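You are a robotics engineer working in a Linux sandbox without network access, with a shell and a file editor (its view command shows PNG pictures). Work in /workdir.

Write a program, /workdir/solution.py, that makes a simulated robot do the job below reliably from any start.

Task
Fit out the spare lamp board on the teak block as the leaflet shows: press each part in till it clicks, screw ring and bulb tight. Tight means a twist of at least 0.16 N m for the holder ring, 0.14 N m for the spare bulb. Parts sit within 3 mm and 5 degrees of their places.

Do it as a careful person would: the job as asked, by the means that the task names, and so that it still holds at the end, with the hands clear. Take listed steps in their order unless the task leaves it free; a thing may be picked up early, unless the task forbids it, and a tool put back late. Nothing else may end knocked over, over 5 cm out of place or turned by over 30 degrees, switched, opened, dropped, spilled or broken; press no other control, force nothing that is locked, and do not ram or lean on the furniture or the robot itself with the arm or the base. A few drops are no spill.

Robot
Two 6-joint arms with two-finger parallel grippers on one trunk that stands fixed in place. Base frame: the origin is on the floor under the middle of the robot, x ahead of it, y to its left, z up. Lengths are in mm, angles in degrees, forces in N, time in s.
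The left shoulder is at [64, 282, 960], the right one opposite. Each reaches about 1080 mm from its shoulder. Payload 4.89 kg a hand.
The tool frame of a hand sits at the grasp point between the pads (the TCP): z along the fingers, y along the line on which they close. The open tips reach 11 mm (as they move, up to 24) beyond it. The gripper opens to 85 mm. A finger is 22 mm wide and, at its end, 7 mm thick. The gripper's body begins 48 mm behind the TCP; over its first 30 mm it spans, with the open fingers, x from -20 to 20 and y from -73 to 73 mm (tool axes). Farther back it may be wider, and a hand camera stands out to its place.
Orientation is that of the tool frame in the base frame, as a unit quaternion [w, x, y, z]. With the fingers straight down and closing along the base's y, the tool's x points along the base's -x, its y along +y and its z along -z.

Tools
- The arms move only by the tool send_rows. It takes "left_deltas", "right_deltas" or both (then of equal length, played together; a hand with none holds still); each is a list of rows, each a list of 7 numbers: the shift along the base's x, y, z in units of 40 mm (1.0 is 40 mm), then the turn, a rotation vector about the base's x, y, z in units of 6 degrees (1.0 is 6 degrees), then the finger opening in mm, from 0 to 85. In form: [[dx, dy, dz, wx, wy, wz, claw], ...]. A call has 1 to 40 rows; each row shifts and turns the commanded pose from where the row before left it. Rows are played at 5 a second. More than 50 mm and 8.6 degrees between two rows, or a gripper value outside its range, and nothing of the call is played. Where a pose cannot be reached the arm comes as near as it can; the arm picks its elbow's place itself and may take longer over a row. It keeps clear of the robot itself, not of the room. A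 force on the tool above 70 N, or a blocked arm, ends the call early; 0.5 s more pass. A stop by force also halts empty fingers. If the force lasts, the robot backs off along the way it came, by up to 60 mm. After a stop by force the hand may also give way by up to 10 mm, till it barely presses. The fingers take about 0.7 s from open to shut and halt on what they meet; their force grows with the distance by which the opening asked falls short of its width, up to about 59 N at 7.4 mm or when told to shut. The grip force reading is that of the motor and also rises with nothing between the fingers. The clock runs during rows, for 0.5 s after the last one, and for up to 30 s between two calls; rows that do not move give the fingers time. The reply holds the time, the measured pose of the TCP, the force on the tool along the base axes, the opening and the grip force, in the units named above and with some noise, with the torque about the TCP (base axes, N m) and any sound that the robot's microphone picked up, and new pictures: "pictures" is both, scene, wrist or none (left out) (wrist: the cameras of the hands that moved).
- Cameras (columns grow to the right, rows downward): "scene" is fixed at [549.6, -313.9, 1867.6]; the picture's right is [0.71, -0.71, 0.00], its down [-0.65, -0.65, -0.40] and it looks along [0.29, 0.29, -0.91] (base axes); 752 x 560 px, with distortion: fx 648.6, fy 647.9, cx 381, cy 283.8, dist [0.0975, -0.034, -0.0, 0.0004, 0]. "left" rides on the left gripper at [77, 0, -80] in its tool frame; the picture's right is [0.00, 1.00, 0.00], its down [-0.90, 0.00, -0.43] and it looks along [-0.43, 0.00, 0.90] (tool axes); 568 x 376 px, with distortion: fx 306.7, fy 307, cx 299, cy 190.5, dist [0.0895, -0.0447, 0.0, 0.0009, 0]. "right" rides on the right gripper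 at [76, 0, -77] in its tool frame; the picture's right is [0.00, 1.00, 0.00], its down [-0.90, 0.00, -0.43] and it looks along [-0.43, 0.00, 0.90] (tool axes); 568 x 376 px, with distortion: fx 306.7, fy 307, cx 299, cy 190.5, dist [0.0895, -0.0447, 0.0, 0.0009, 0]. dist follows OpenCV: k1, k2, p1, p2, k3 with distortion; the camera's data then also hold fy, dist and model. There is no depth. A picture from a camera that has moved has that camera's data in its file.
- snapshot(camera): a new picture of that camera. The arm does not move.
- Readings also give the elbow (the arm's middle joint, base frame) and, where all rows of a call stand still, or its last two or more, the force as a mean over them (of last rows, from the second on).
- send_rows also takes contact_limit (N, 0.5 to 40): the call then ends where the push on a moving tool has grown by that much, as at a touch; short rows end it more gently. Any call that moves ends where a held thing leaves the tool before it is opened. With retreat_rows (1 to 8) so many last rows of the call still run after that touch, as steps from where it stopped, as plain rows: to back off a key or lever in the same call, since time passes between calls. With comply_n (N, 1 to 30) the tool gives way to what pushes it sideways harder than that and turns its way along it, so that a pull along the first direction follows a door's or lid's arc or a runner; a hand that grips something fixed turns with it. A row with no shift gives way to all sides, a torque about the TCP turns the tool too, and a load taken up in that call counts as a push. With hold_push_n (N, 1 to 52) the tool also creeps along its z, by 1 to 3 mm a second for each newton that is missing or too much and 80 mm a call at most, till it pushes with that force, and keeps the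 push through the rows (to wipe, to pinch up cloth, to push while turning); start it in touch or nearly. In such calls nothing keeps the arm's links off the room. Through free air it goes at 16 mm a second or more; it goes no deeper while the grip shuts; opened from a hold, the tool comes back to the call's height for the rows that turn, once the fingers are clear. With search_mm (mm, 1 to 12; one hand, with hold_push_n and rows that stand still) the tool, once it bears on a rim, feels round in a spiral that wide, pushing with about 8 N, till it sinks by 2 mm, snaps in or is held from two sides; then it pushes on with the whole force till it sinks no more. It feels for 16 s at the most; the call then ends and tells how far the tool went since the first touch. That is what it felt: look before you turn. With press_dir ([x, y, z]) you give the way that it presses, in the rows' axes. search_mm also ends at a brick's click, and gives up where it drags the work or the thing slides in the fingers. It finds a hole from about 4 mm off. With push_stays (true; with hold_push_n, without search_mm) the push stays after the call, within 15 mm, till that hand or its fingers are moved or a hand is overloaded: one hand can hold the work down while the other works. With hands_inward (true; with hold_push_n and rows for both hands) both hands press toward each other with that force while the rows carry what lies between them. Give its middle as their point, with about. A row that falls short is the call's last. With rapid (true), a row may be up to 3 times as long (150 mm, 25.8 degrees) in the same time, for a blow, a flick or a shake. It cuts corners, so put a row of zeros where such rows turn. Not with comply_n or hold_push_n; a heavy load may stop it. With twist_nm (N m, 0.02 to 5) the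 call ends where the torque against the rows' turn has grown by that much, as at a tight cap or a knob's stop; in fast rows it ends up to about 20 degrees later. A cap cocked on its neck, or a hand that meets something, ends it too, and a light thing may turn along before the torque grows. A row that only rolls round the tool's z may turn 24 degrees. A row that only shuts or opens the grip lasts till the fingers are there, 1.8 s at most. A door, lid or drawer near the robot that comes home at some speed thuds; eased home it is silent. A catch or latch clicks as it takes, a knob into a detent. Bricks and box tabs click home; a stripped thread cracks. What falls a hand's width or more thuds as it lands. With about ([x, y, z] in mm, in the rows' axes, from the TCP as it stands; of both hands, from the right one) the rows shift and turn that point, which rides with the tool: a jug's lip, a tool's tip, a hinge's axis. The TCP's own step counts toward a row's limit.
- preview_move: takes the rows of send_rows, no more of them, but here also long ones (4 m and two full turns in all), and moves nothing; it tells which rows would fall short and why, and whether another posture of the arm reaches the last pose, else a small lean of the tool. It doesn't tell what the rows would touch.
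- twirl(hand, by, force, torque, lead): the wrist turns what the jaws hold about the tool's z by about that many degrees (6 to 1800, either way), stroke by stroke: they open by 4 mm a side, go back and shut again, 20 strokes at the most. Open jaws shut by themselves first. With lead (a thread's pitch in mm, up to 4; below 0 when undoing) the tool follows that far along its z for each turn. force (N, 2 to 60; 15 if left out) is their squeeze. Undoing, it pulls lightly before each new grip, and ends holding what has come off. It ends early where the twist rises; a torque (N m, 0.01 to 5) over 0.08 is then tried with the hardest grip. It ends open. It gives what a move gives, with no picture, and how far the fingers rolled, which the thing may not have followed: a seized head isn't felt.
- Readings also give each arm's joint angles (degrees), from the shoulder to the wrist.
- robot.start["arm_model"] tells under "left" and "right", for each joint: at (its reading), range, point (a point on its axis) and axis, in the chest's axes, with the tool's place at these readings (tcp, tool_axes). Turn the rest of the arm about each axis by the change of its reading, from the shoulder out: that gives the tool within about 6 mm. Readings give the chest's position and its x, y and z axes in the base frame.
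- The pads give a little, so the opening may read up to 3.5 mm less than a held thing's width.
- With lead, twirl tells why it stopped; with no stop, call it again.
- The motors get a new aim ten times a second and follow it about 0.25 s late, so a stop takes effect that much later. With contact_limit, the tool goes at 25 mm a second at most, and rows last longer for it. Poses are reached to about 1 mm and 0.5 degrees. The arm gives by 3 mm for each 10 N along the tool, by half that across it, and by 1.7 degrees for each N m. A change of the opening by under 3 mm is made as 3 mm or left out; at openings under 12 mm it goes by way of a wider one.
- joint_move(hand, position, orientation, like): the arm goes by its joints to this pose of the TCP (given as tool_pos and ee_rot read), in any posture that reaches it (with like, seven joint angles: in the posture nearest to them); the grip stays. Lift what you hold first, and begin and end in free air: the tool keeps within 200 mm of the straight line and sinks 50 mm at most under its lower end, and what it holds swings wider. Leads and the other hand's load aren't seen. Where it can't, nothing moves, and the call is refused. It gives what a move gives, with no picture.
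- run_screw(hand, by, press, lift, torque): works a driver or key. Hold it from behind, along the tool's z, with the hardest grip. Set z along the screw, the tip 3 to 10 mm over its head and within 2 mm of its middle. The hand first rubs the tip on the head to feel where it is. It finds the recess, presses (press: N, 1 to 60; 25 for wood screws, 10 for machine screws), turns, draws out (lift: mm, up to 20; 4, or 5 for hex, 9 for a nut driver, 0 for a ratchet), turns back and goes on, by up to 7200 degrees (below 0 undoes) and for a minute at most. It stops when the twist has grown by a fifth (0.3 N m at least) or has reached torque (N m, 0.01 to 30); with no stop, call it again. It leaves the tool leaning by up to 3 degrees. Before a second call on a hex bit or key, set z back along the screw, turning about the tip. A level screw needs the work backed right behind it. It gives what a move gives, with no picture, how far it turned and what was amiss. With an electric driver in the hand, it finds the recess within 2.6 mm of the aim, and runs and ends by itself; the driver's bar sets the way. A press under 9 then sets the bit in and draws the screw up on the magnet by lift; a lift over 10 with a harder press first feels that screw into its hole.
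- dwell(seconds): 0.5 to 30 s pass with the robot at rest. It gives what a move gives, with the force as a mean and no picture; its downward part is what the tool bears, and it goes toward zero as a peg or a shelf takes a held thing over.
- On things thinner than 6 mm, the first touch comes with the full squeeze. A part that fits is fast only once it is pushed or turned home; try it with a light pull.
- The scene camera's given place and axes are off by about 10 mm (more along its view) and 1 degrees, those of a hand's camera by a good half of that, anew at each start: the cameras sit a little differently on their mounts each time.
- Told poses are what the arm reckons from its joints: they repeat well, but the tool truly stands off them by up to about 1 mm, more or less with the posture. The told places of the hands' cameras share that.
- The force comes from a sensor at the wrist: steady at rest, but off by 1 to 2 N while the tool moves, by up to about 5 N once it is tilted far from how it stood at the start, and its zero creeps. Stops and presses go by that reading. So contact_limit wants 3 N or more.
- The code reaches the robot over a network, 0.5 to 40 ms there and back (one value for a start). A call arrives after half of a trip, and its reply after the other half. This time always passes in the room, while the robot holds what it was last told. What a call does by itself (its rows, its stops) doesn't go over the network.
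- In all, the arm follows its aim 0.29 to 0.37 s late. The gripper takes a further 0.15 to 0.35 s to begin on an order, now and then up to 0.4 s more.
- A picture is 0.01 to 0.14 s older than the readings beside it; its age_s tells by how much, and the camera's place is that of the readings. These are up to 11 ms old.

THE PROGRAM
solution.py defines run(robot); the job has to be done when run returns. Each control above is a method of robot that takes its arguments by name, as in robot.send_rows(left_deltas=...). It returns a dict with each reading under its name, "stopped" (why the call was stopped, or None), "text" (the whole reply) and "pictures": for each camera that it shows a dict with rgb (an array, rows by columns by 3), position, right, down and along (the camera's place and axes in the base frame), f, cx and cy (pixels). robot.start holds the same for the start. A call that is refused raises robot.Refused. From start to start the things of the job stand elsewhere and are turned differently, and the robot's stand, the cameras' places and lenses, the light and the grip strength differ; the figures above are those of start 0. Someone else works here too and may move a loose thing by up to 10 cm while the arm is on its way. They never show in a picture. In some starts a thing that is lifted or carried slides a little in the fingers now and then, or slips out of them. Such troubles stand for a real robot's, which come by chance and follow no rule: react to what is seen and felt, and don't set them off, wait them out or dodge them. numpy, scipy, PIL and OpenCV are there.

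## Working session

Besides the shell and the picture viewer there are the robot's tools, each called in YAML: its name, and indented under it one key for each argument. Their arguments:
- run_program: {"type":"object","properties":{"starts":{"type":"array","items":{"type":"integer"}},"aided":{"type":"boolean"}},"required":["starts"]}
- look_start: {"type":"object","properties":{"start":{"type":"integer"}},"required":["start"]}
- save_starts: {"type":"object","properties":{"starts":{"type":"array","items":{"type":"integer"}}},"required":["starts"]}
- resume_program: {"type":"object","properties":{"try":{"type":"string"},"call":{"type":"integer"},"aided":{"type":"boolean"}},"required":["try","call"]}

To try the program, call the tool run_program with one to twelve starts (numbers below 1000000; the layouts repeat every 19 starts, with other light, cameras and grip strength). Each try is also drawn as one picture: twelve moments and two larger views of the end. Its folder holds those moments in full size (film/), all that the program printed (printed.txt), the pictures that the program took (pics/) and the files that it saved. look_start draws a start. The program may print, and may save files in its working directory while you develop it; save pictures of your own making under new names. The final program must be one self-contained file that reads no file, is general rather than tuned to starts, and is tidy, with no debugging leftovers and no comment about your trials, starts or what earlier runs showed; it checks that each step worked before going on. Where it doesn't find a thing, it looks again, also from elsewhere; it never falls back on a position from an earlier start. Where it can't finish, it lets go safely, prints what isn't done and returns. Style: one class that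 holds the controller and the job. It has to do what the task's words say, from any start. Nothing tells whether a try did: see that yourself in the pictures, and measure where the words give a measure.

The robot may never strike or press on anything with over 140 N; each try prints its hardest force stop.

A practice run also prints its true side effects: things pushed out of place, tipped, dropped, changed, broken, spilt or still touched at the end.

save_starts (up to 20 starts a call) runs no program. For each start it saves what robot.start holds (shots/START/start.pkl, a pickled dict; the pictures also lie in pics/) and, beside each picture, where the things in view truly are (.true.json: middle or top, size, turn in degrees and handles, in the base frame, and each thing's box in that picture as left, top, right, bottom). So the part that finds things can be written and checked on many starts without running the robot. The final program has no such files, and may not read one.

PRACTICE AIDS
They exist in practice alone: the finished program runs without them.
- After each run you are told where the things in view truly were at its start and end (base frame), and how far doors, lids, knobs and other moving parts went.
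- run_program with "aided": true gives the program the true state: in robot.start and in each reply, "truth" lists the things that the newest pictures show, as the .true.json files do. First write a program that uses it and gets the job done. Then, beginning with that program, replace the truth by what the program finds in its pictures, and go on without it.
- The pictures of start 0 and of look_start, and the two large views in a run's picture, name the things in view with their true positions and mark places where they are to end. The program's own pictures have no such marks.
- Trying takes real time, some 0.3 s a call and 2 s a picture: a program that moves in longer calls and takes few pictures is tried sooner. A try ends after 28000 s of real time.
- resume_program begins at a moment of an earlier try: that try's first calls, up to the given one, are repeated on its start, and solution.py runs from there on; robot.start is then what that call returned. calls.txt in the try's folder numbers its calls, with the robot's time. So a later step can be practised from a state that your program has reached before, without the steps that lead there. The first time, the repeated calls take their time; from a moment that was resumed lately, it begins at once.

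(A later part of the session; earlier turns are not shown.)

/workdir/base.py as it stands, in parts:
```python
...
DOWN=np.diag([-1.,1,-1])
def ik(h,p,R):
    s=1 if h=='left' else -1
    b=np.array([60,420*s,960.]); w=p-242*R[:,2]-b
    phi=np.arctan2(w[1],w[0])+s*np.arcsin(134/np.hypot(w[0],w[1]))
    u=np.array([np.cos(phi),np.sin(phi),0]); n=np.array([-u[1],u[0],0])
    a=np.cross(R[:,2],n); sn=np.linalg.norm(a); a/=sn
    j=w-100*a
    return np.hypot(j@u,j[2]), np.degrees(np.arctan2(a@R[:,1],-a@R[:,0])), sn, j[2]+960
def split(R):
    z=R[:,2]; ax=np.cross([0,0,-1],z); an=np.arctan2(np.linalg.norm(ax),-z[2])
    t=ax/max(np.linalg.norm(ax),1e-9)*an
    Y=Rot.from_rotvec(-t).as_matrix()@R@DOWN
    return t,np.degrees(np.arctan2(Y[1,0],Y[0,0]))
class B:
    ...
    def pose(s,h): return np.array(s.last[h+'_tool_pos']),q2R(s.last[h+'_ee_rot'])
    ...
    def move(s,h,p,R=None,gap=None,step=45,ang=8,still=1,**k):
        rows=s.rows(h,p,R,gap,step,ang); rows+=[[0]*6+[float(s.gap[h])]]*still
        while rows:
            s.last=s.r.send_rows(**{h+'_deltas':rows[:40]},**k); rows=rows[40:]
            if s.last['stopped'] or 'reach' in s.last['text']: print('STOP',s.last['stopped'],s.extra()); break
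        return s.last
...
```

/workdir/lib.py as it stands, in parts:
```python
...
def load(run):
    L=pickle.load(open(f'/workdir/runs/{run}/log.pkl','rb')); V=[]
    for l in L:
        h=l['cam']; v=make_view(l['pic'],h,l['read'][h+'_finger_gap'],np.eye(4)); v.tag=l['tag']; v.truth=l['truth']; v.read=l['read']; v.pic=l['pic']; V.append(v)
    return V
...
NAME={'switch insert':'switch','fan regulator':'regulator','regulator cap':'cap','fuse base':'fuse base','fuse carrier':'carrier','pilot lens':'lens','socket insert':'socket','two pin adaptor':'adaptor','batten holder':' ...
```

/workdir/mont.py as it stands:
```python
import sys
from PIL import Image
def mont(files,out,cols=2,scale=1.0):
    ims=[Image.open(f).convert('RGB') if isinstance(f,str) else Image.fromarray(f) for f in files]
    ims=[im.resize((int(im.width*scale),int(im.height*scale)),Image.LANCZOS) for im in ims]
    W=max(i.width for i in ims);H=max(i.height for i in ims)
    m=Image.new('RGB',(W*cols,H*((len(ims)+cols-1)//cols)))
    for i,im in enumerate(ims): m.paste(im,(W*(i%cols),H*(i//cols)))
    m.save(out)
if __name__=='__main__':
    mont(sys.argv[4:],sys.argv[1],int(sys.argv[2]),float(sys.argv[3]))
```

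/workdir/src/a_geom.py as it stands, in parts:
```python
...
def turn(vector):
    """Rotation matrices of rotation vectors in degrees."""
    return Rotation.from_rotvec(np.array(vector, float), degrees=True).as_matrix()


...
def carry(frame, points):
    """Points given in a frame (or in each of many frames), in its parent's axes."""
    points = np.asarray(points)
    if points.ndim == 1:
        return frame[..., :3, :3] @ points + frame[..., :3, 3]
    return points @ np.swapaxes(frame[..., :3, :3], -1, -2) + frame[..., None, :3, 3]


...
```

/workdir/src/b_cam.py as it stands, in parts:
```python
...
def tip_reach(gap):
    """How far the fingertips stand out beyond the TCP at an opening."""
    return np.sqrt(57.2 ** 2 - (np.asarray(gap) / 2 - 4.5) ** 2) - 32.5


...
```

```bash
cd /workdir; cat base.py lib.py src/f_height.py; cat solution.py; ls runs; ls runs/004_start0
```

```text
import numpy as np, pickle, os, time
from scipy.spatial.transform import Rotation as Rot
def q2R(q): return Rot.from_quat([q[1],q[2],q[3],q[0]]).as_matrix()
def R2q(R):
    q=Rot.from_matrix(R).as_quat(); return [float(q[3]),float(q[0]),float(q[1]),float(q[2])]
def rot(ax,deg):
    a={'x':[1,0,0],'y':[0,1,0],'z':[0,0,1]}[ax] if isinstance(ax,str) else np.array(ax)/np.linalg.norm(ax)
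    return Rot.from_rotvec(np.radians(deg)*np.array(a,float)).as_matrix()
DOWN=np.diag([-1.,1,-1])
def ik(h,p,R):
    s=1 if h=='left' else -1
    b=np.array([60,420*s,960.]); w=p-242*R[:,2]-b
    phi=np.arctan2(w[1],w[0])+s*np.arcsin(134/np.hypot(w[0],w[1]))
    u=np.array([np.cos(phi),np.sin(phi),0]); n=np.array([-u[1],u[0],0])
    a=np.cross(R[:,2],n); sn=np.linalg.norm(a); a/=sn
    j=w-100*a
    return np.hypot(j@u,j[2]), np.degrees(np.arctan2(a@R[:,1],-a@R[:,0])), sn, j[2]+960
def split(R):
    z=R[:,2]; ax=np.cross([0,0,-1],z); an=np.arctan2(np.linalg.norm(ax),-z[2])
    t=ax/max(np.linalg.norm(ax),1e-9)*an
    Y=Rot.from_rotvec(-t).as_matrix()@R@DOWN
    return t,np.degrees(np.arctan2(Y[1,0],Y[0,0]))
class B:
    def __init__(s,robot):
        s.r=robot; s.last=robot.start; s.gap={h:85. for h in('left','right')}; s.log=[]
    def pose(s,h): return np.array(s.last[h+'_tool_pos']),q2R(s.last[h+'_ee_rot'])
    def ok(s,h,p,R):
        r,j6,sn,z=ik(h,p,R); return r<812 and abs(j6)<168 and sn>.4 and z>880
    def rows(s,h,p,R,gap=None,step=45,ang=8):
        p0,R0=s.pose(h); p=np.array(p,float)
        if R is None: R=R0
        if gap is not None: s.gap[h]=gap
        t0,y0=split(R0); t1,y1=split(R)
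        dj=ik(h,p,R)[1]-ik(h,p0,R0)[1]
        dy=(y1-y0+dj+180)%360-180-dj
        n=int(max(1,np.ceil(np.linalg.norm(p-p0)/step),np.ceil((abs(dy)+np.degrees(np.linalg.norm(t1-t0)))/ang)))
        rows=[];Rp=R0
        for i in range(1,n+1):
            f=i/n; Ri=Rot.from_rotvec(t0+(t1-t0)*f).as_matrix()@rot('z',y0+dy*f)@DOWN
            w=np.degrees(Rot.from_matrix(Ri@Rp.T).as_rotvec()); Rp=Ri
            rows.append([*map(float,(p-p0)/n/40),*map(float,w/6),float(s.gap[h])])
        return rows
    def move(s,h,p,R=None,gap=None,step=45,ang=8,still=1,**k):
        rows=s.rows(h,p,R,gap,step,ang); rows+=[[0]*6+[float(s.gap[h])]]*still
        while rows:
            s.last=s.r.send_rows(**{h+'_deltas':rows[:40]},**k); rows=rows[40:]
            if s.last['stopped'] or 'reach' in s.last['text']: print('STOP',s.last['stopped'],s.extra()); break
        return s.last
    def extra(s):
        return [l for l in s.last['text'].split('\n') if not l.startswith(('left_','right_','chest','time_s')) and 'joints allow' not in l]
    def snap(s,h,tag=''):
        o=s.r.snapshot(camera=h)
        s.log.append(dict(tag=tag,cam=h,pic=o['pictures'][h],truth=o.get('truth'),read={k:v for k,v in s.last.items() if k not in('pictures','truth','text')}))
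        return o
    def campose(s,h,target,dist,yaw,pitch):
        R=rot('z',yaw)@rot('y',-(pitch-25.5))@DOWN
        c=np.array([77,0,-80.]); a=np.array([-.4305,0,.9026])
        return np.array(target,float)-R@a*dist-R@c,R
    def save(s,n='log.pkl'): pickle.dump(s.log,open(n,'wb'))
import glob,pickle,time,sys,os,json
for _f in sorted(glob.glob('/workdir/src/*.py')): exec(compile(open(_f).read(),_f,'exec'))
from mont import mont
np.set_printoptions(precision=2,suppress=True,linewidth=160)
def six(T): return np.r_[T[:3,3],turn_vector(T[:3,:3])]
def load(run):
    L=pickle.load(open(f'/workdir/runs/{run}/log.pkl','rb')); V=[]
    for l in L:
        h=l['cam']; v=make_view(l['pic'],h,l['read'][h+'_finger_gap'],np.eye(4)); v.tag=l['tag']; v.truth=l['truth']; v.read=l['read']; v.pic=l['pic']; V.append(v)
    return V
def draw(v,items,scale=3,r=None,centre=None):
    im=cv2.resize(v.rgb,None,fx=scale,fy=scale,interpolation=cv2.INTER_CUBIC)
    for shape,T in items:
        ln=sighted(shape,T,v,())
        if not len(ln.points): continue
        px=(pixels_of(v,carry(T,ln.points))+.5)*scale-.5
        for p,b in zip(px,ln.border): cv2.circle(im,(int(p[0]*16),int(p[1]*16)),14,(0,255,0) if b else (0,255,255),-1,cv2.LINE_AA,4)
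    if r:
        c=pixels_of(v,items[0][1][:3,3] if centre is None else centre)*scale
        im=cv2.getRectSubPix(im,(int(2*r*scale),)*2,(float(c[0]),float(c[1])))
    return im
def ortho(v,frame,w,l,step):
    g=lattice(np.arange(-l/2,l/2,step)[::-1],np.arange(-w/2,w/2,step),[0])[:,:,0][...,[1,0,2]]
    return sample(v.rgb,pixels_of(v,carry(frame,g)))
def things(v):
    return {t['name']:t for t in v.truth}
def loadc(run):
    cal=pickle.load(open('/workdir/cal.pkl','rb')); out=[]
    for v in load(run):
        w=make_view(v.pic,v.hand,v.read[v.hand+'_finger_gap'],cal[run,v.hand][0]); w.tag=v.tag; w.truth=v.truth; w.read=v.read; w.table=cal[run,v.hand][1]; out.append(w)
    return out
RUNS=[r.split('/')[-2] for r in sorted(glob.glob('/workdir/runs/00[34]*/log.pkl'))]
NAME={'switch insert':'switch','fan regulator':'regulator','regulator cap':'cap','fuse base':'fuse base','fuse carrier':'carrier','pilot lens':'lens','socket insert':'socket','two pin adaptor':'adaptor','batten holder':'holder','holder ring':'ring','spare bulb':'bulb','teak switch block':'block','switch parts board':'switch board','lamp parts board':'lamp board'}


# ---------------------------------------------------------------- the height of everything on the table

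CELL = 3.0
GRID = lattice(np.arange(450, 1200, CELL), np.arange(-720, 780, CELL), [0])[:, :, 0]
LEVELS = np.r_[-700, 0:48:4, 48:96:8, 96:250:12].astype(float)


def tints(rgb):
    """Warmth, greenness and brightness of colours."""
    red, green, blue = np.moveaxis(np.log(rgb.astype(np.float32) + 12), -1, 0)
    return np.stack([red - blue, green - (red + blue) / 2, (red + green + blue) / 3], -1)


def mismatch_volume(views, table):
    """For each cell and level, how much the views disagree that a surface lies there, and how many see it."""
    rows, columns = GRID.shape[:2]
    coarse = cv2.resize(GRID, (columns // 5, rows // 5), interpolation=cv2.INTER_AREA)
    looks = []
    for view in views:
        tint = tints(cv2.GaussianBlur(view.rgb, (0, 0), 1.1))
        detail = tint[..., 2] - cv2.GaussianBlur(tint[..., 2], (0, 0), 5)
        looks.append(np.dstack([tint[..., 0] * 0.6, tint[..., 1], detail, view.free.astype(np.float32)]))
    cost = np.zeros((rows, columns, len(LEVELS)), np.float32)
    count = np.zeros_like(cost)
    for k, level in enumerate(LEVELS):
        flats = [sample(look, cv2.resize(pixels_of(view, coarse + (table + level) * Z).astype(np.float32),
                                         (columns, rows))) for view, look in zip(views, looks)]
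        valid = [(flat[..., 3] > 0.99).astype(np.float32) for flat in flats]
        seen = sum(valid)
        mean = sum(flat * ok[..., None] for flat, ok in zip(flats, valid)) / np.maximum(seen, 1)[..., None]
        off = sum(np.minimum(cv2.transform(cv2.absdiff(flat, mean), np.float32([[1, 1, 1, 0]])), 0.2) * ok
                  for flat, ok in zip(flats, valid))
        cost[..., k] = cv2.blur((off + 0.08 * np.minimum(np.maximum(2 - seen, 0.3), 1)) / np.maximum(seen - 0.7, 1), (3, 3))
        count[..., k] = seen
    return cost, count


def smoothed_choice(cost, step, jump):
    """The best level of each cell where changes between neighbours cost something."""
    total = np.zeros_like(cost)
    for axis, way in product((0, 1), (1, -1)):
        source, sums = (np.moveaxis(volume, axis, 0)[::way] for volume in (cost, total))
        run = np.zeros_like(source[0])
        for line, out in zip(source, sums):
            run -= run.min(-1, keepdims=True)
            best = np.minimum(run, jump)
            best[:, 1:] = np.minimum(best[:, 1:], run[:, :-1] + step)
            best[:, :-1] = np.minimum(best[:, :-1], run[:, 1:] + step)
            run = line + best
            out += run
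    return total.argmin(-1)
import numpy as np, pickle, os, time
from scipy.spatial.transform import Rotation as Rot
def q2R(q): return Rot.from_quat([q[1],q[2],q[3],q[0]]).as_matrix()
def R2q(R):
    q=Rot.from_matrix(R).as_quat(); return [float(q[3]),float(q[0]),float(q[1]),float(q[2])]
def rot(ax,deg):
    a={'x':[1,0,0],'y':[0,1,0],'z':[0,0,1]}[ax] if isinstance(ax,str) else np.array(ax)/np.linalg.norm(ax)
    return Rot.from_rotvec(np.radians(deg)*np.array(a,float)).as_matrix()
DOWN=np.diag([-1.,1,-1])
def ik(h,p,R):
    s=1 if h=='left' else -1
    b=np.array([60,420*s,960.]); w=p-242*R[:,2]-b
    phi=np.arctan2(w[1],w[0])+s*np.arcsin(134/np.hypot(w[0],w[1]))
    u=np.array([np.cos(phi),np.sin(phi),0]); n=np.array([-u[1],u[0],0])
    a=np.cross(R[:,2],n); sn=np.linalg.norm(a); a/=sn
    j=w-100*a
    return np.hypot(j@u,j[2]), np.degrees(np.arctan2(a@R[:,1],-a@R[:,0])), sn, j[2]+960
def split(R):
    z=R[:,2]; ax=np.cross([0,0,-1],z); an=np.arctan2(np.linalg.norm(ax),-z[2])
    t=ax/max(np.linalg.norm(ax),1e-9)*an
    Y=Rot.from_rotvec(-t).as_matrix()@R@DOWN
    return t,np.degrees(np.arctan2(Y[1,0],Y[0,0]))
class B:
    def __init__(s,robot):
        s.r=robot; s.last=robot.start; s.gap={h:85. for h in('left','right')}; s.log=[]
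    def pose(s,h): return np.array(s.last[h+'_tool_pos']),q2R(s.last[h+'_ee_rot'])
    def ok(s,h,p,R):
        r,j6,sn,z=ik(h,p,R); return r<812 and abs(j6)<168 and sn>.4 and z>880
    def rows(s,h,p,R,gap=None,step=45,ang=8):
        p0,R0=s.pose(h); p=np.array(p,float)
        if R is None: R=R0
        if gap is not None: s.gap[h]=gap
        t0,y0=split(R0); t1,y1=split(R)
        dj=ik(h,p,R)[1]-ik(h,p0,R0)[1]
        dy=(y1-y0+dj+180)%360-180-dj
        n=int(max(1,np.ceil(np.linalg.norm(p-p0)/step),np.ceil((abs(dy)+np.degrees(np.linalg.norm(t1-t0)))/ang)))
        rows=[];Rp=R0
        for i in range(1,n+1):
            f=i/n; Ri=Rot.from_rotvec(t0+(t1-t0)*f).as_matrix()@rot('z',y0+dy*f)@DOWN
            w=np.degrees(Rot.from_matrix(Ri@Rp.T).as_rotvec()); Rp=Ri
            rows.append([*map(float,(p-p0)/n/40),*map(float,w/6),float(s.gap[h])])
        return rows
    def move(s,h,p,R=None,gap=None,step=45,ang=8,still=1,**k):
        rows=s.rows(h,p,R,gap,step,ang); rows+=[[0]*6+[float(s.gap[h])]]*still
        while rows:
            s.last=s.r.send_rows(**{h+'_deltas':rows[:40]},**k); rows=rows[40:]
            if s.last['stopped'] or 'reach' in s.last['text']: print('STOP',s.last['stopped'],s.extra()); break
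        return s.last
    def extra(s):
        return [l for l in s.last['text'].split('\n') if not l.startswith(('left_','right_','chest','time_s')) and 'joints allow' not in l]
    def snap(s,h,tag=''):
        o=s.r.snapshot(camera=h)
        s.log.append(dict(tag=tag,cam=h,pic=o['pictures'][h],truth=o.get('truth'),read={k:v for k,v in s.last.items() if k not in('pictures','truth','text')}))
        return o
    def campose(s,h,target,dist,yaw,pitch):
        R=rot('z',yaw)@rot('y',-(pitch-25.5))@DOWN
        c=np.array([77,0,-80.]); a=np.array([-.4305,0,.9026])
        return np.array(target,float)-R@a*dist-R@c,R
    def save(s,n='log.pkl'): pickle.dump(s.log,open(n,'wb'))
def look(b,h,tgt,d,yaw,pit,tag):
    p,R=b.campose(h,tgt,d,yaw,pit)
    if not b.ok(h,p,R): print('no',tag,tgt); return False
    b.move(h,p,R); b.snap(h,tag); return True
def run(robot):
    b=B(robot); t0=time.time()
    b.move('right',[480,-400,1050],DOWN)
    for h,s in(('left',1),('right',-1)):
        for x,y,d,yaw,pit in((680,450,300,0,5),(860,430,320,0,25),(780,330,300,60,15),(700,150,300,0,10),(860,110,320,0,25),(730,-20,320,-90,20),(730,110,300,-90,10),(730,230,300,-90,5),(730,350,300,-90,5),(730,470,300,-90,5)):
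            look(b,h,[x,y*s,760],d,yaw*s,pit,'survey')
        k=1
        T={(t['name'],tuple(t['centre'])):t for l in b.log if l['cam']==h for t in l['truth']}
        for t in sorted(T.values(),key=lambda t:-t['centre'][1]*s):
            n=t['name'];c=t['centre']
            if not any(w in n for w in('insert','regulator','fuse','lens','adaptor','holder','bulb')) or c[1]*s<0: continue
            if n=='switch insert' and c[1]>400: continue
            rad=np.degrees(np.arctan2(c[1]-420*s,c[0]-60))
            for yaw,pit in ((-60,45),(60,45))[::k]:
                look(b,h,c,210 if n=='spare bulb' else 180,rad+yaw,pit,n)
            k=-k
        q,Rq=b.pose(h); b.move(h,[min(q[0],760),q[1],960],DOWN,still=0)
        b.move(h,[480,400*s,1050],DOWN)
    b.save()
002_start0
003_start0
003_start10
003_start3
003_start6
004_start0
004_start1
004_start11
004_start12
004_start15
004_start2
004_start7
004_start8
calls.txt
film
film.png
log.pkl
pics
printed.txt
solution.py
```

View /workdir/start0/pics/000_scene.png

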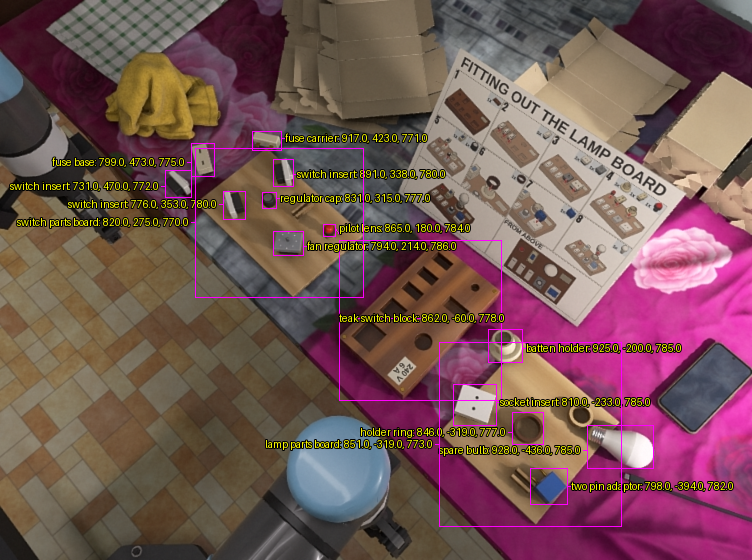

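```bash
cd /workdir; cat models.py t_init.py t_dims.py; cat P.json | tr -d '\n'; echo; ls shots/0 shots/0/pics; python3 -c "
import json
for t in json.load(open('shots/0/pics/000_scene.true.json')): print(t)
" | cut -c1-400 | head -40
```

```text
from lib import *
P={
'switch insert':dict(bw=18,bl=36,bh=18,bb=.7,w=24,l=50,h=28,b=1.5,rw=14,rl=30,rt=30.2,rs=7),
'fan regulator':dict(bw=32,bl=36,bh=18,bb=.7,w=38,l=50,h=27,b=1.5,sr=3,dr=16,sy=0),
'regulator cap':dict(r=12.5,b=2,d=8.5,h=18),
'fuse base':dict(bw=22,bl=44,bh=18,bb=.7,w=28,l=58,h=31,sw=4,sl=10,sy=14),
'fuse carrier':dict(w=22,l=52,z=11,h=29,b=2.5,bw=2,bl=8,by=14,lw=14,ll=22),
'pilot lens':dict(sr=7,sh=15,r=11,ch=24,dr=9.5,h=32),
'socket insert':dict(bw=42,bl=42,bh=18,bb=.7,w=48,l=56,h=34,hr=2.75,hx=9.5,hy=0),
'two pin adaptor':dict(w=38,l=28,z=17,h=45,pr=2,px=9.5,hr=2.5),
'batten holder':dict(sr=15,sh=12,r=28,fh=20,b=2,tr=18,bore=14,h=44),
'holder ring':dict(r=23.3,bore=18.7,h=18),
'spare bulb':dict(cr=13,ch=22,r1=13.5,r2=17,r3=23.5,r=27,gz=73,h=100),
'teak switch block':dict(w=256,l=150,x1=-104,x2=-64,x3=-24,y=-39,sw=19.5,sl=37.5,rx=26.5,rw=34,rl=37.5,ox=90,ow=43.5,ol=43.5,lx=-104,y2=38.5,lr=8,fx=-51,fw=24,fl=45.5,hx=34.5,hr=15.7,ax=98.5,ay=46.5,aw=44,al=26),
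}
def build(n,p):
    g=Record(**p)
    if n=='switch insert': return make_shape([box('dark',g.bw,g.bl,0,g.bh,g.bb),box('white',g.w,g.l,g.bh,g.h,g.b),box('white',g.rw,g.rl,g.rt-5,g.rt,.7,slope=g.rs)])
    if n=='fan regulator': return make_shape([box('dark',g.bw,g.bl,0,g.bh,g.bb),box('grey',g.w,g.l,g.bh,g.h,g.b),rod('any',g.sr,g.h,37,at=(0,g.sy))],[mark('white',g.h,(d[0],d[1]+g.sy),1) for d in circle(8)*g.dr])
    if n=='regulator cap': return make_shape([rod('dark',g.r,0,g.h,g.b)],[mark('grey',g.h,(0,0),g.d)])
    if n=='fuse base': return make_shape([box('dark',g.bw,g.bl,0,g.bh,g.bb),box('cream',g.w,g.l,g.bh,g.h,.3)],[mark('any',g.h,(0,s*g.sy),g.sw,g.sl) for s in(1,-1)])
    if n=='fuse carrier': return make_shape([box('cream',g.w,g.l,g.z,g.h,g.b)]+[box('brass',g.bw,g.bl,0,g.z,at=(0,s*g.by)) for s in(1,-1)],[mark('blue',g.h,(0,0),g.lw,g.ll)])
    if n=='pilot lens': return make_shape([rod('dark',g.sr,0,g.sh),rod('dark',g.r,g.sh,g.ch),dome('red',g.dr,g.ch,g.h)])
    if n=='socket insert': return make_shape([box('dark',g.bw,g.bl,0,g.bh,g.bb),box('white',g.w,g.l,g.bh,g.h,.3)],[mark('any',g.h,(s*g.hx,g.hy),g.hr) for s in(1,-1)])
    if n=='two pin adaptor': return make_shape([box('blue',g.w,g.l,g.z,g.h,.3)]+[rod('brass',g.pr,0,g.z,at=(s*g.px,0)) for s in(1,-1)],[mark('any',g.h,(s*g.px,0),g.hr) for s in(1,-1)])
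    if n=='batten holder': return make_shape([rod('dark',g.sr,0,g.sh),rod('cream',g.r,g.sh,g.fh,g.b),rod('cream',g.tr,g.fh,g.h,bore=g.bore)])
    if n=='holder ring': return make_shape([rod('brown',g.r,0,g.h,bore=g.bore)])
    if n=='spare bulb': return make_shape([rod('any',g.cr,0,g.ch,3),lathe('white',[(0,g.ch),(g.r1,g.ch),(g.r2,40),(0,40)]),lathe('white',[(0,40),(g.r2,40),(g.r3,58),(g.r,g.gz),(0,g.gz)]),dome('white',g.r,g.gz,g.h)])
    if n=='teak switch block': return make_shape([box('teak',g.w,g.l,0,36,.3)],[mark('any',36,(x,g.y),g.sw,g.sl) for x in(g.x1,g.x2,g.x3)]+[mark('any',36,(g.rx,g.y),g.rw,g.rl),mark('any',36,(g.ox,g.y),g.ow,g.ol),mark('any',36,(g.lx,g.y2),g.lr),mark('any',36,(g.fx,g.y2),g.fw,g.fl),mark('any',36,(g.hx,g.y2),g.hr),mark('white',36,(g.ax,g.ay),g.aw,g.al)])
def guesses(t):
    n=t['name'];y=t['yaw'];tl=t['tilt']
    if tl<3: Rs=[turn(y*Z)]
    else:
        Rs=[]
        for az in range(0,360,15):
            for sp in ([0] if n in('regulator cap','pilot lens','batten holder','holder ring','spare bulb') else range(0,360,15)):
                R=turn(az*Z)@turn(tl*Y)@turn(sp*Z)
                if sp==0 and n in('regulator cap','pilot lens','batten holder','holder ring','spare bulb'):
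                    if tl<45 or min(abs(wrap(2*(az-y)))/2,99)<12: Rs.append(R)
                elif any(abs(wrap(2*(np.degrees(np.arctan2(R[1,k],R[0,k]))-y)))<20 and abs(R[2,k])<.8 for k in range(3)): Rs.append(R)
    return [pose(np.array(t['centre'])-[0,0,1],R) for R in Rs]
from models import *
S={n:build(n,p) for n,p in P.items()}
D={}
for run in RUNS:
    V=loadc(run); groups={}
    for v in V:
        if v.tag in S:
            c=[t for t in v.truth if t['name']==v.tag]
            if not c: continue
            t=min(c,key=lambda t:norm(pixels_of(v,np.array(t['centre']))-[299,190]))
            if norm(pixels_of(v,np.array(t['centre']))-[299,190])>50: continue
            groups.setdefault((v.tag,tuple(t['centre'])),(t,[]))[1].append(v)
    for h in HANDS:
        t=[t for v in V for t in v.truth if t['name']=='teak switch block'][0]
        groups['teak switch block',h]=(t,[v for v in V if v.hand==h and v.tag in('survey','block') and norm(pixels_of(v,np.array(t['centre']))-[299,150])<220])
    for (n,c),(t,vs) in groups.items():
        G=guesses(t)
        if len(G)>40 and n in('switch insert','fuse carrier','two pin adaptor','fuse base') and t['tilt']==90: G=[g for g in G if abs(g[2,:2]).max()>.99]
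        if len(G)>12:
            G=sorted(G,key=lambda g:-refine(S[n],g,vs[:2],(3,))[1])[:12]
        r=[refine(S[n],g,vs[:3],(5,4,3,2,1.5,1)) for g in G]
        T,f=max(r,key=lambda x:x[1]); T,f=refine(S[n],T,vs,(3,2,1.5,1,1,1))
        D.setdefault(n,[]).append(dict(run=run,T=T,f=f,views=[V.index(v) if 0 else [i for i,w in enumerate(V) if w is v][0] for v in vs],t=t))
pickle.dump(D,open('init.pkl','wb'))
for n,l in D.items():
    print(n,' '.join(f"{d['f']:.2f}/{norm(d['T'][:3,3]-d['t']['centre']):.1f}/{angle_between(d['T'][:3,2],Z)-d['t']['tilt']:.0f}" for d in l), np.median([d['T'][:3,3]-d['t']['centre'] for d in l],0))
from models import *
import models,copy
D=pickle.load(open('init.pkl','rb'))
VV={r:loadc(r) for r in RUNS}
if os.path.exists('P.json'): P.update({k:v for k,v in json.load(open('P.json')).items() if k not in sys.argv[2:]})
FIX={'switch insert':'w l','fan regulator':'w l','regulator cap':'h','fuse base':'l h','fuse carrier':'l h','pilot lens':'h','socket insert':'l h','two pin adaptor':'w h','batten holder':'h','holder ring':'h','spare bulb':'h','teak switch block':'w'}
def fit(n):
    p=dict(P[n]); keys=list(p); best=max(d['f'] for d in D[n])
    inst=[d for d in D[n] if d['f']>.62*best]
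    for d in inst: d['vs']=[copy.copy(VV[d['run']][i]) for i in d['views']]
    p0=dict(p); SH={}
    for it,reach in enumerate((3,3,2,2,1.5,1.5,1,1,1,1)):
        s=build(n,p); alt=[]
        for k in keys:
            for e in (1e-3,-1e-3):
                s2=build(n,{**p,k:p[k]+e})
                if s2.edges.shape==s.edges.shape: break
            alt.append((s2.edges-s.edges)/e if s2.edges.shape==s.edges.shape else 0*s.edges)
        A=np.zeros((len(keys),)*2); b=np.zeros(len(keys)); fs=[]; back=[]
        for d in inst:
            T=d['T']; rows=[]; nv=len(d['vs'])
            for j,v in enumerate(d['vs']):
                ln=sighted(s,T,v,())
                if len(ln.points)<10: continue
                off,m,sc=edge_search(v,T,ln,reach); fs.append(m@ln.weights/ln.weights.sum())
                N=ln.normals@T[:3,:3].T; ar=ln.points@T[:3,:3].T
                Jp=np.array([dot(a[ln.index,:3]+a[ln.index,12:13]*ln.bulge,ln.normals) for a in alt]).T
                Jv=np.zeros((len(N),3*nv)); Jv[:,3*j:3*j+3]=N
                w=ln.weights*m*sc**2/(1+(off*sc/(.6*reach))**2)
                rows.append(np.c_[Jp,N,np.cross(ar,N),Jv,off,w])
            rows=np.vstack(rows); J,off,w=rows[:,:-2],rows[:,-2],rows[:,-1]
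            H=J.T@(J*w[:,None]); g=J.T@(w*off); K=len(keys)
            sh=d.setdefault('sh',np.zeros(3*nv))
            H[K:,K:]+=np.diag([.5]*3+[300]*3+[8.]*(3*nv)); g[K+6:]-=8*sh
            Hi=np.linalg.inv(H[K:,K:]); A+=H[:K,:K]-H[:K,K:]@Hi@H[K:,:K]; b+=g[:K]-H[:K,K:]@Hi@g[K:]
            back.append((Hi,g[K:],H[K:,:K]))
        pr=np.array([1e7 if k in FIX[n].split() else 10 for k in keys])
        dp=np.linalg.solve(A+np.diag(pr),b)
        for k,x in zip(keys,dp): p[k]=max(p[k]+x,.05) if k in('b','bb') else p[k]+x
        for d,(Hi,g,Hk) in zip(inst,back):
            x=Hi@(g-Hk@dp); T=d['T']; d['T']=pose(T[:3,3]+x[:3],turn(np.degrees(x[3:6]))@T[:3,:3]); d['sh']=d['sh']+x[6:]
            for j,v in enumerate(d['vs']): v.pose=shifted(v.pose,-x[6+3*j:9+3*j])
    print(n,len(inst),round(np.mean(fs),3),'viewshift',np.concatenate([d['sh'] for d in inst]).std().round(2),' '.join(f'{k}={p[k]:.2f}' for k in keys))
    P[n]={k:round(float(x),2) for k,x in p.items()}
    s=build(n,p); ims=[]
    for d in sorted(inst,key=lambda d:-len(d['vs']))[:3]:
        r=min(s.radius*2.3,180)
        ims+=[cv2.resize(draw(v,[(s,d['T'])],4,r),(310,310),interpolation=cv2.INTER_AREA) for v in d['vs'][:2]]
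    return (ims*6)[:6]
ims=[]
for n in P:
    if sys.argv[1]=='all' or any(a in n for a in sys.argv[1].split(',')): ims+=fit(n)
json.dump(P,open('P.json','w'))
pickle.dump(ims,open('v/ims.pkl','wb'))
mont([im for i,im in enumerate(ims) if len(ims)<30 or i%6 in(0,3)],'v/a.png',6,1)
{"switch insert": {"bw": 17.81, "bl": 35.17, "bh": 15.75, "bb": 0.6, "w": 24.0, "l": 50.0, "h": 26.81, "b": 1.93, "rw": 13.67, "rl": 27.88, "rt": 30.33, "rs": 7.36}, "fan regulator": {"bw": 31.94, "bl": 35.74, "bh": 15.92, "bb": 1.42, "w": 38.0, "l": 50.0, "h": 27.62, "b": 2.41, "sr": 3.0, "dr": 15.83, "sy": -0.02}, "regulator cap": {"r": 12.19, "b": 1.04, "d": 8.1, "h": 18.0}, "fuse base": {"bw": 21.92, "bl": 43.82, "bh": 15.92, "bb": 1.12, "w": 27.89, "l": 58.0, "h": 31.0, "sw": 3.44, "sl": 9.63, "sy": 13.98}, "fuse carrier": {"w": 22.01, "l": 52.0, "z": 10.0, "h": 29.0, "b": 3.08, "bw": 0.98, "bl": 7.76, "by": 13.98, "lw": 13.96, "ll": 24.06}, "pilot lens": {"sr": 6.84, "sh": 13.6, "r": 10.81, "ch": 22.51, "dr": 9.1, "h": 32.0}, "socket insert": {"bw": 41.73, "bl": 41.9, "bh": 16.05, "bb": 1.08, "w": 48.11, "l": 56.0, "h": 34.0, "hr": 2.67, "hx": 9.48, "hy": -0.03}, "two pin adaptor": {"w": 38.0, "l": 27.23, "z": 15.56, "h": 45.0, "pr": 1.5, "px": 9.57, "hr": 2.7}, "batten holder": {"sr": 13.65, "sh": 10.73, "r": 28.04, "fh": 19.94, "b": 1.87, "tr": 18.04, "bore": 13.87, "h": 44.0}, "holder ring": {"r": 23.09, "bore": 18.36, "h": 18.0}, "spare bulb": {"cr": 14.15, "ch": 23.18, "r1": 13.21, "r2": 18.33, "r3": 25.82, "r": 27.24, "gz": 71.95, "h": 100.0}, "teak switch block": {"w": 256.0, "l": 149.89, "x1": -102.99, "x2": -63.02, "x3": -23.03, "y": -38.86, "sw": 19.2, "sl": 37.13, "rx": 26.98, "rw": 33.23, "rl": 37.23, "ox": 89.95, "ow": 43.26, "ol": 43.31, "lx": -103.02, "y2": 38.0, "lr": 7.5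, "fx": -50.01, "fw": 23.25, "fl": 45.17, "hx": 34.89, "hr": 15.52, "ax": 98.12, "ay": 46.02, "aw": 44.46, "al": 26.4}}
shots/0:
pics
start.pkl

shots/0/pics:
000_left.json
000_left.png
000_left.true.json
000_right.json
000_right.png
000_right.true.json
000_scene.json
000_scene.png
000_scene.true.json
time_s
things
```

```bash
cd /workdir; python3 - <<'E'
import json
from lib import NAME
print(json.load(open('shots/0/pics/000_scene.true.json'))['things'][0])
for s in range(19):
    T=json.load(open(f'shots/{s}/pics/000_scene.true.json'))['things']
    out=[]
    for t in T:
        n=NAME.get(t['name'],t['name'])
        if 'board' in n: continue
        c=t.get('centre')
        out.append(f"{n[:4]}({c[0]:.0f},{c[1]:.0f} y{t['yaw']:.0f} t{t['tilt']:.0f})")
    print(s,' '.join(sorted(out)))
E
```

```text
{'name': 'teak switch block', 'centre': [862.0, -60.0, 778.0], 'size': [256.0, 150.0, 36.0], 'yaw': -178.0, 'tilt': 0, 'foot_top_z': [760.0, 796.0], 'box': [339, 240, 501, 400]}
0 adap(798,-394 y-5 t90) bloc(862,-60 y-178 t0) bulb(928,-436 y-161 t85) cap(831,315 y-140 t0) carr(917,423 y-149 t90) fuse(799,473 y-27 t0) hold(925,-200 y105 t20) lens(865,180 y-90 t0) regu(794,214 y41 t0) ring(846,-319 y-89 t0) sock(810,-233 y-155 t0) swit(731,470 y178 t90) swit(776,353 y-26 t90) swit(891,338 y150 t90)
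1 adap(701,-403 y180 t90) bloc(804,-90 y86 t0) bulb(875,-410 y-97 t0) cap(802,304 y-104 t0) carr(881,358 y9 t180) fuse(830,247 y86 t0) hold(823,-289 y-161 t0) lens(717,88 y-11 t93) regu(667,142 y175 t25) ring(778,-458 y76 t16) sock(732,-303 y-59 t0) swit(692,354 y-49 t90) swit(704,296 y101 t90) swit(774,405 y38 t90)
2 adap(635,-353 y25 t90) bloc(749,3 y35 t0) bulb(836,-380 y-174 t94) cap(644,477 y139 t22) carr(747,376 y109 t90) fuse(796,509 y-133 t0) hold(771,-191 y110 t0) lens(788,254 y-10 t93) regu(667,190 y-74 t0) ring(735,-334 y-69 t0) sock(661,-205 y-68 t0) swit(651,312 y119 t90) swit(675,391 y40 t90) swit(795,328 y-130 t90)
3 adap(695,-498 y71 t90) bloc(821,-132 y-95 t0) bulb(837,-460 y-90 t0) cap(858,286 y122 t0) carr(815,155 y-90 t0) fuse(872,368 y-153 t0) hold(761,-384 y94 t0) lens(764,24 y-112 t73) regu(738,115 y-24 t0) ring(764,-469 y10 t0) sock(713,-304 y86 t21) swit(689,242 y132 t90) swit(693,359 y-6 t90) swit(758,367 y-24 t90)
4 adap(694,-340 y-164 t95) bloc(849,6 y-100 t0) bulb(883,-330 y-93 t0) cap(680,502 y5 t0) carr(815,305 y-90 t0) fuse(815,370 y-90 t0) hold(852,-202 y-165 t0) lens(872,231 y1 t66) regu(762,258 y-88 t0) ring(792,-352 y75 t0) sock(713,-184 y-102 t0) swit(725,392 y-115 t90) swit(730,480 y141 t81) swit(859,511 y157 t90)
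5 adap(589,-295 y-49 t90) bloc(712,21 y-43 t0) bulb(758,-341 y-101 t0) cap(596,500 y82 t0) carr(744,354 y8 t90) fuse(714,426 y13 t0) hold(778,-252 y66 t0) lens(689,196 y-79 t93) regu(723,271 y-75 t0) ring(669,-349 y-118 t0) sock(695,-239 y-86 t0) swit(620,378 y46 t90) swit(648,304 y-125 t90) swit(734,521 y-95 t90)
6 adap(622,-432 y-130 t90) bloc(710,-102 y153 t0) bulb(719,-484 y-93 t77) cap(637,314 y89 t0) carr(693,233 y137 t90) fuse(787,190 y174 t90) hold(790,-348 y-163 t0) lens(699,163 y-157 t93) regu(580,75 y-50 t17) ring(599,-347 y-156 t14) sock(691,-282 y-119 t0) swit(573,225 y142 t92) swit(585,413 y108 t90) swit(752,417 y123 t90)
7 adap(733,-299 y-74 t90) bloc(824,23 y6 t0) bulb(790,-297 y-165 t71) cap(857,565 y11 t0) carr(667,431 y-176 t74) char(858,-387 y-154 t90) fuse(844,421 y27 t0) hold(846,-138 y-78 t0) lens(848,278 y129 t93) regu(673,230 y-100 t13) ring(787,-201 y-78 t0) sock(699,-223 y-72 t0) swit(689,358 y-132 t90) swit(731,469 y-173 t90) swit(749,573 y-96 t90)
8 adap(682,-359 y-72 t115) bloc(801,-64 y0 t0) bulb(871,-363 y-90 t0) cap(718,385 y-47 t0) carr(687,440 y-76 t90) fuse(801,400 y-169 t0) hold(930,-260 y55 t39) lens(793,219 y125 t93) regu(688,169 y122 t0) ring(786,-410 y97 t0) sock(791,-258 y-20 t0) swit(725,272 y-177 t90) swit(806,287 y-124 t90) swit(876,379 y46 t82)
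9 adap(582,-403 y-114 t103) bloc(694,-19 y-160 t0) bulb(655,-406 y116 t77) cap(708,408 y11 t0) carr(596,351 y174 t90) fuse(659,322 y-5 t0) hold(795,-244 y-2 t0) lens(678,141 y139 t93) regu(755,141 y-128 t0) ring(592,-233 y82 t16) sock(617,-321 y64 t1) swit(592,413 y-31 t90) swit(647,241 y82 t90) swit(701,470 y-88 t90)
10 adap(741,-416 y-8 t116) bloc(782,-19 y103 t0) bulb(872,-215 y114 t77) cap(832,458 y-17 t0) carr(882,286 y4 t44) fuse(811,345 y-102 t0) hold(686,-329 y84 t39) lens(916,143 y-53 t93) regu(740,190 y154 t0) ring(797,-213 y-95 t0) sock(701,-229 y-30 t17) swit(684,393 y84 t90) swit(725,260 y-90 t0) swit(768,473 y-126 t90)
11 adap(673,-297 y85 t90) bloc(692,21 y-17 t0) bulb(580,-182 y-104 t92) cap(673,501 y-109 t0) carr(738,433 y43 t90) fuse(765,321 y83 t0) hold(765,-235 y106 t0) lens(581,215 y156 t67) regu(754,181 y107 t0) ring(700,-164 y6 t0) sock(693,-364 y-167 t15) swit(607,514 y-101 t90) swit(636,389 y135 t90) swit(648,305 y86 t90)
12 adap(795,-289 y115 t90) bloc(794,-111 y18 t0) bulb(814,-475 y-28 t71) cap(852,332 y46 t0) carr(874,236 y-1 t58) char(858,-537 y-154 t90) fuse(690,401 y-99 t0) hold(925,-310 y50 t24) lens(750,79 y141 t93) regu(689,98 y-85 t0) ring(701,-294 y40 t0) sock(681,-403 y95 t18) swit(757,185 y-171 t90) swit(767,355 y74 t90) swit(808,212 y-126 t90)
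13 adap(725,-436 y-176 t62) bloc(793,-18 y-17 t0) bulb(790,-288 y76 t77) cap(683,357 y55 t0) carr(698,466 y61 t90) fuse(815,320 y-90 t0) hold(874,-233 y63 t0) lens(800,156 y-88 t93) regu(742,156 y-58 t0) ring(782,-399 y4 t0) sock(697,-309 y-11 t0) swit(711,241 y163 t90) swit(765,469 y12 t90) swit(875,369 y-2 t90)
14 adap(639,-403 y77 t90) bloc(753,-126 y0 t0) bulb(834,-326 y86 t77) cap(632,396 y-10 t0) carr(767,275 y-101 t90) fuse(712,406 y-156 t0) hold(785,-278 y-118 t0) lens(770,153 y65 t93) regu(648,138 y-146 t0) ring(746,-435 y123 t0) sock(630,-263 y72 t19) swit(634,309 y101 t90) swit(676,195 y-90 t0) swit(823,421 y-33 t90)
15 adap(720,-324 y-75 t95) bloc(828,63 y98 t0) bulb(805,-329 y-132 t91) cap(773,484 y-86 t0) carr(732,419 y-173 t90) fuse(880,355 y-166 t78) hold(887,-184 y-124 t0) lens(715,305 y16 t93) regu(668,221 y-28 t17) ring(799,-186 y-94 t0) sock(706,-215 y-10 t0) swit(676,511 y178 t98) swit(774,344 y-174 t90) swit(823,553 y92 t90)
16 adap(658,-266 y143 t102) bloc(787,-83 y-90 t0) bulb(793,-465 y-1 t71) cap(773,419 y-25 t0) carr(723,196 y-87 t0) fuse(750,262 y-117 t0) hold(772,-337 y48 t0) lens(754,105 y-77 t93) regu(600,137 y22 t0) ring(685,-430 y77 t0) sock(602,-339 y-163 t0) swit(604,417 y28 t90) swit(612,279 y96 t90) swit(686,399 y-113 t90)
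17 adap(615,-426 y169 t90) bloc(702,-32 y76 t0) bulb(712,-439 y-21 t85) cap(664,392 y-130 t0) carr(690,279 y99 t95) fuse(715,407 y-8 t0) hold(738,-235 y-51 t0) lens(513,232 y-123 t93) regu(606,168 y-15 t0) ring(667,-326 y-85 t0) sock(643,-237 y-122 t0) swit(590,417 y-124 t90) swit(616,263 y-158 t90) swit(696,469 y-91 t90)
18 adap(761,-433 y179 t90) bloc(858,-34 y-97 t0) bulb(912,-376 y-83 t0) cap(773,340 y-77 t0) carr(924,291 y0 t85) fuse(836,315 y83 t0) hold(899,-244 y-90 t0) lens(784,136 y23 t93) regu(776,198 y-116 t0) ring(829,-415 y-83 t0) sock(757,-326 y77 t0) swit(755,460 y-1 t90) swit(809,459 y-11 t90) swit(918,473 y144 t90)
```

```bash
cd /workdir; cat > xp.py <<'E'
from lib import *
from base import B,DOWN,ik
HOLE={'switch':(-103,-39,16),'regulator':(27,-39,16),'socket':(90,-39,16),'lens':(-103,38,14),'fuse base':(-50,38,16),'holder':(35,38,12)}
class E(B):
    def truth(s,cam='scene'):
        o=s.r.snapshot(camera=cam); s.T={NAME.get(t['name'],t['name']):t for t in o['truth']}; s.all=o['truth']; return s.T
    def tell(s,n):
        t=s.truth().get(n); print('   truth',n,t and (t['centre'],t['yaw'],t['tilt']),'block',s.T['block']['centre'],s.T['block']['yaw'])
    def st(s,h,tag=''):
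        l=s.last; print(tag,'t%.0f'%l['time_s'],np.array(l[h+'_tool_pos']),'F',l[h+'_wrist_force'],'M',l[h+'_wrist_torque'],'gap',l[h+'_finger_gap'],l[h+'_gripper_force'],l['stopped'],s.extra())
    def extra(s):
        return [l for l in s.last['text'].split('\n') if l and not l.startswith(('left_','right_','chest','time_s','truth')) and 'joints allow' not in l]
    def send(s,h,rows,**k):
        s.last=s.r.send_rows(**{h+'_deltas':[[float(x) for x in r] for r in rows]},**k); return s.last
    def grip(s,h,g,n=2):
        s.gap[h]=g; return s.send(h,[[0]*6+[g]]*n)
    def best(s,h,p,R,n=2):
        c=[R@turn(360/n*k*Z) for k in range(n)]
        return min(c,key=lambda R:abs(ik(h,p,R)[1]))
    def up(s,h,dz,**k):
        p,R=s.pose(h); return s.move(h,p+dz*Z,R,**k)
E
cat > solution.py <<'E'
import sys; sys.path.insert(0,'/workdir')
from xp import *
def run(robot):
    b=E(robot); T=b.truth(); print(robot.start.keys())
    blk=pose(np.array(T['block']['centre'])+18*Z,turn(T['block']['yaw']*Z))
    def pick(h,n,w,tip,yaw=None):
        t=b.truth()[n]; c=np.array(t['centre']); foot=t['foot_top_z'][0]
        p=np.r_[c[:2],foot+tip+tip_reach(w)]
        R=turn((t['yaw']+90 if yaw is None else yaw)*Z)@DOWN; R=b.best(h,p,R)
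        b.move(h,p+90*Z,R,gap=min(w+20,85)); b.move(h,p,R,step=20); b.st(h,'at '+n)
        b.grip(h,0); b.st(h,'gripped'); b.up(h,100); b.st(h,'lifted'); b.tell(n)
        return tip+tip_reach(w)
    def put(h,n,off,xy,z0,dx=(0,0)):
        p=carry(blk,np.r_[xy,z0+off+3.])+np.r_[dx,0]; R=b.best(h,p,blk[:3,:3]@turn(90*Z)@DOWN)
        b.move(h,p+70*Z,R); b.move(h,p,R,step=20,still=2); b.move(h,p,R,still=2); b.st(h,'above '+str(p)); b.tell(n)
    h='right'
    off=pick(h,'socket',48,19); put(h,'socket',off,(90,-39),0)
    for i in range(14):
        b.send(h,[[0,0,-2/40,0,0,0,0]]+[[0]*7]*2); b.st(h,'step')
        if abs(b.last[h+'_wrist_force'][2])>45: break
    b.tell('socket')
    b.send(h,[[0]*7]*3,hold_push_n=45,search_mm=5); b.st(h,'search'); b.tell('socket')
    b.grip(h,65); b.st(h,'open'); b.up(h,80); b.tell('socket')
    off=pick(h,'holder',36,23,yaw=0); put(h,'holder',off,(35,38),0,(2,0))
    b.send(h,[[0]*7]*3,hold_push_n=45,search_mm=5); b.st(h,'search'); b.tell('holder')
    b.grip(h,55); b.st(h,'open'); b.up(h,80); b.tell('holder')
    off=pick(h,'ring',46,4,yaw=0); put(h,'ring',off,(35,38),32)
    for i in range(14):
        b.send(h,[[0,0,-2/40,0,0,0,0]]+[[0]*7]*2); b.st(h,'step')
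        if abs(b.last[h+'_wrist_force'][2])>6: break
    b.tell('ring')
    b.last=robot.twirl(hand=h,by=720,force=20,torque=0.2,lead=3); b.st(h,'twirl'); b.tell('ring')
    b.gap[h]=70; b.up(h,80); b.tell('ring')
E
```

```text
(no output)
```

run_program:
  starts: [5]
  aided: true

```text
start 5: the program ran to its end; ended at 114 s after 64 calls; force stops 0; side effects: none; picture: runs/005_start5/film.png
truly, at the start (base frame, mm): teak switch block middle [712.0, 21.0, 778.0], turned -43.0 degrees; switch insert middle [620.0, 378.0, 780.0], turned 46.0 degrees; switch insert middle [648.0, 304.0, 780.0], turned -125.0 degrees; switch insert middle [734.0, 521.0, 772.0], turned -95.0 degrees; fan regulator middle [723.0, 271.0, 786.0], turned -75.0 degrees; regulator cap middle [596.0, 500.0, 769.0], turned 82.0 degrees; fuse base middle [714.0, 426.0, 783.0], turned 13.0 degrees; fuse carrier middle [744.0, 354.0, 779.0], turned 8.0 degrees; pilot lens middle [689.0, 196.0, 779.0], turned -79.0 degrees; socket insert middle [695.0, -239.0, 785.0], turned -86.0 degrees; two pin adaptor middle [589.0, -295.0, 782.0], turned -49.0 degrees; batten holder middle [778.0, -252.0, 790.0], turned 66.0 degrees; holder ring middle [669.0, -349.0, 777.0], turned -118.0 degrees; spare bulb middle [758.0, -341.0, 818.0], turned -101.0 degrees; switch parts board middle [670.0, 325.0, 770.0], turned -90.0 degrees; lamp parts board middle [698.0, -281.0, 773.0], turned -101.0 degrees
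truly, at the end (base frame, mm): teak switch block middle [717.0, 21.0, 778.0], turned -43.0 degrees; switch insert middle [620.0, 378.0, 780.0], turned 46.0 degrees; switch insert middle [648.0, 304.0, 780.0], turned -125.0 degrees; switch insert middle [734.0, 521.0, 772.0], turned -95.0 degrees; fan regulator middle [723.0, 271.0, 786.0], turned -75.0 degrees; regulator cap middle [596.0, 500.0, 769.0], turned 82.0 degrees; fuse base middle [714.0, 426.0, 783.0], turned 13.0 degrees; fuse carrier middle [744.0, 354.0, 779.0], turned 8.0 degrees; pilot lens middle [689.0, 196.0, 779.0], turned -79.0 degrees; socket insert middle [757.0, -69.0, 798.0], turned -43.0 degrees; two pin adaptor middle [589.0, -295.0, 782.0], turned -49.0 degrees; batten holder middle [768.0, 25.0, 806.0], turned 113.0 degrees; holder ring middle [768.0, 25.0, 819.0], turned 154.0 degrees; spare bulb middle [758.0, -341.0, 818.0], turned -101.0 degrees; lamp board leaflet middle [988.0, -56.0, 893.0], turned -94.0 degrees; switch parts board middle [670.0, 325.0, 770.0], turned -90.0 degrees
  -251.7  813.7] F [-0.2, -0.2, 0.9] M [0.04, -0.03, 0.02] gap 56.3 0.1 None []
gripped t57 [ 778.  -251.5  813.8] F [0.0, -0.3, 0.6] M [0.07, 0.01, 0.0] gap 35.5 61.1 None []
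lifted t58 [ 778.6 -251.5  914. ] F [0.0, -0.1, -0.7] M [0.02, -0.01, -0.01] gap 35.5 60.3 None []
   truth holder ([779.0, -251.0, 890.0], 66.0, 0) block [717.0, 22.0, 778.0] -42.0
above [765.51  24.92 845.08] t64 [765.8  25.1 845.1] F [0.1, 0.0, 0.2] M [0.01, 0.04, 0.01] gap 35.5 60.8 None []
   truth holder ([766.0, 25.0, 821.0], 113.0, 0) block [717.0, 22.0, 778.0] -42.0
search t68 [767.7  26.  829.9] F [-3.6, -2.8, 4.0] M [0.04, 0.07, 0.01] gap 35.5 61.0 stopped in row 3 (right hand): it sank and bears again, or is held from two sides; the commanded pose is now the measured one ['the right tool went since the first touch: [2.1, 0.9, -12.0]', 'heard: snap', 'stopped in row 3 (right hand): it sank and bears again, or is held from two sides; the commanded pose is now the measured one']
   truth holder ([768.0, 26.0, 806.0], 114.0, 0) block [717.0, 22.0, 778.0] -42.0
open t70 [767.7  26.  829.9] F [0.0, -0.2, 0.2] M [0.05, 0.01, 0.01] gap 55.0 0.0 None []
   truth holder ([768.0, 26.0, 806.0], 114.0, 0) block [717.0, 22.0, 778.0] -42.0
at ring t76 [ 669.  -348.6  793.8] F [0.3, -0.1, 0.9] M [0.03, 0.05, 0.02] gap 66.6 0.0 None []
gripped t78 [ 669.  -348.6  794. ] F [0.3, -0.1, 1.0] M [0.03, 0.03, 0.03] gap 46.7 60.3 None []
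lifted t80 [ 669.8 -348.8  893.6] F [0.2, 0.0, -0.6] M [0.02, 0.03, -0.01] gap 46.7 60.5 None []
   truth ring ([669.0, -348.0, 876.0], -118.0, 0) block [717.0, 22.0, 778.0] -42.0
above [763.51  24.92 856.63] t86 [763.7  25.2 857. ] F [0.4, -0.2, 0.8] M [0.04, 0.06, 0.02] gap 46.7 59.9 None []
   truth ring ([763.0, 25.0, 840.0], -71.0, 0) block [717.0, 22.0, 778.0] -42.0
step t87 [763.6  25.3 854.8] F [0.4, -0.2, 0.6] M [0.04, 0.06, 0.01] gap 46.7 60.2 None []
step t88 [763.7  25.4 854.3] F [-0.3, -0.4, 3.6] M [-0.01, 0.01, 0.0] gap 46.7 60.0 None []
step t89 [763.9  25.6 854.4] F [-1.9, -1.2, 7.8] M [-0.03, -0.04, -0.01] gap 46.7 60.1 None []
   truth ring ([764.0, 25.0, 837.0], -71.0, 0) block [717.0, 22.0, 778.0] -42.0
twirl t113 [765.1  26.  852.1] F [0.7, -0.4, 0.7] M [0.01, 0.09, 0.0] gap 0.0 48.5 the grip shut on nothing ['fingers rolled: 180.0', 'strokes: 2', 'stopped: the grip shut on nothing']
   truth ring ([768.0, 25.0, 819.0], 154.0, 0) block [717.0, 21.0, 778.0] -43.0
   truth ring ([768.0, 25.0, 819.0], 154.0, 0) block [717.0, 21.0, 778.0] -43.0
```

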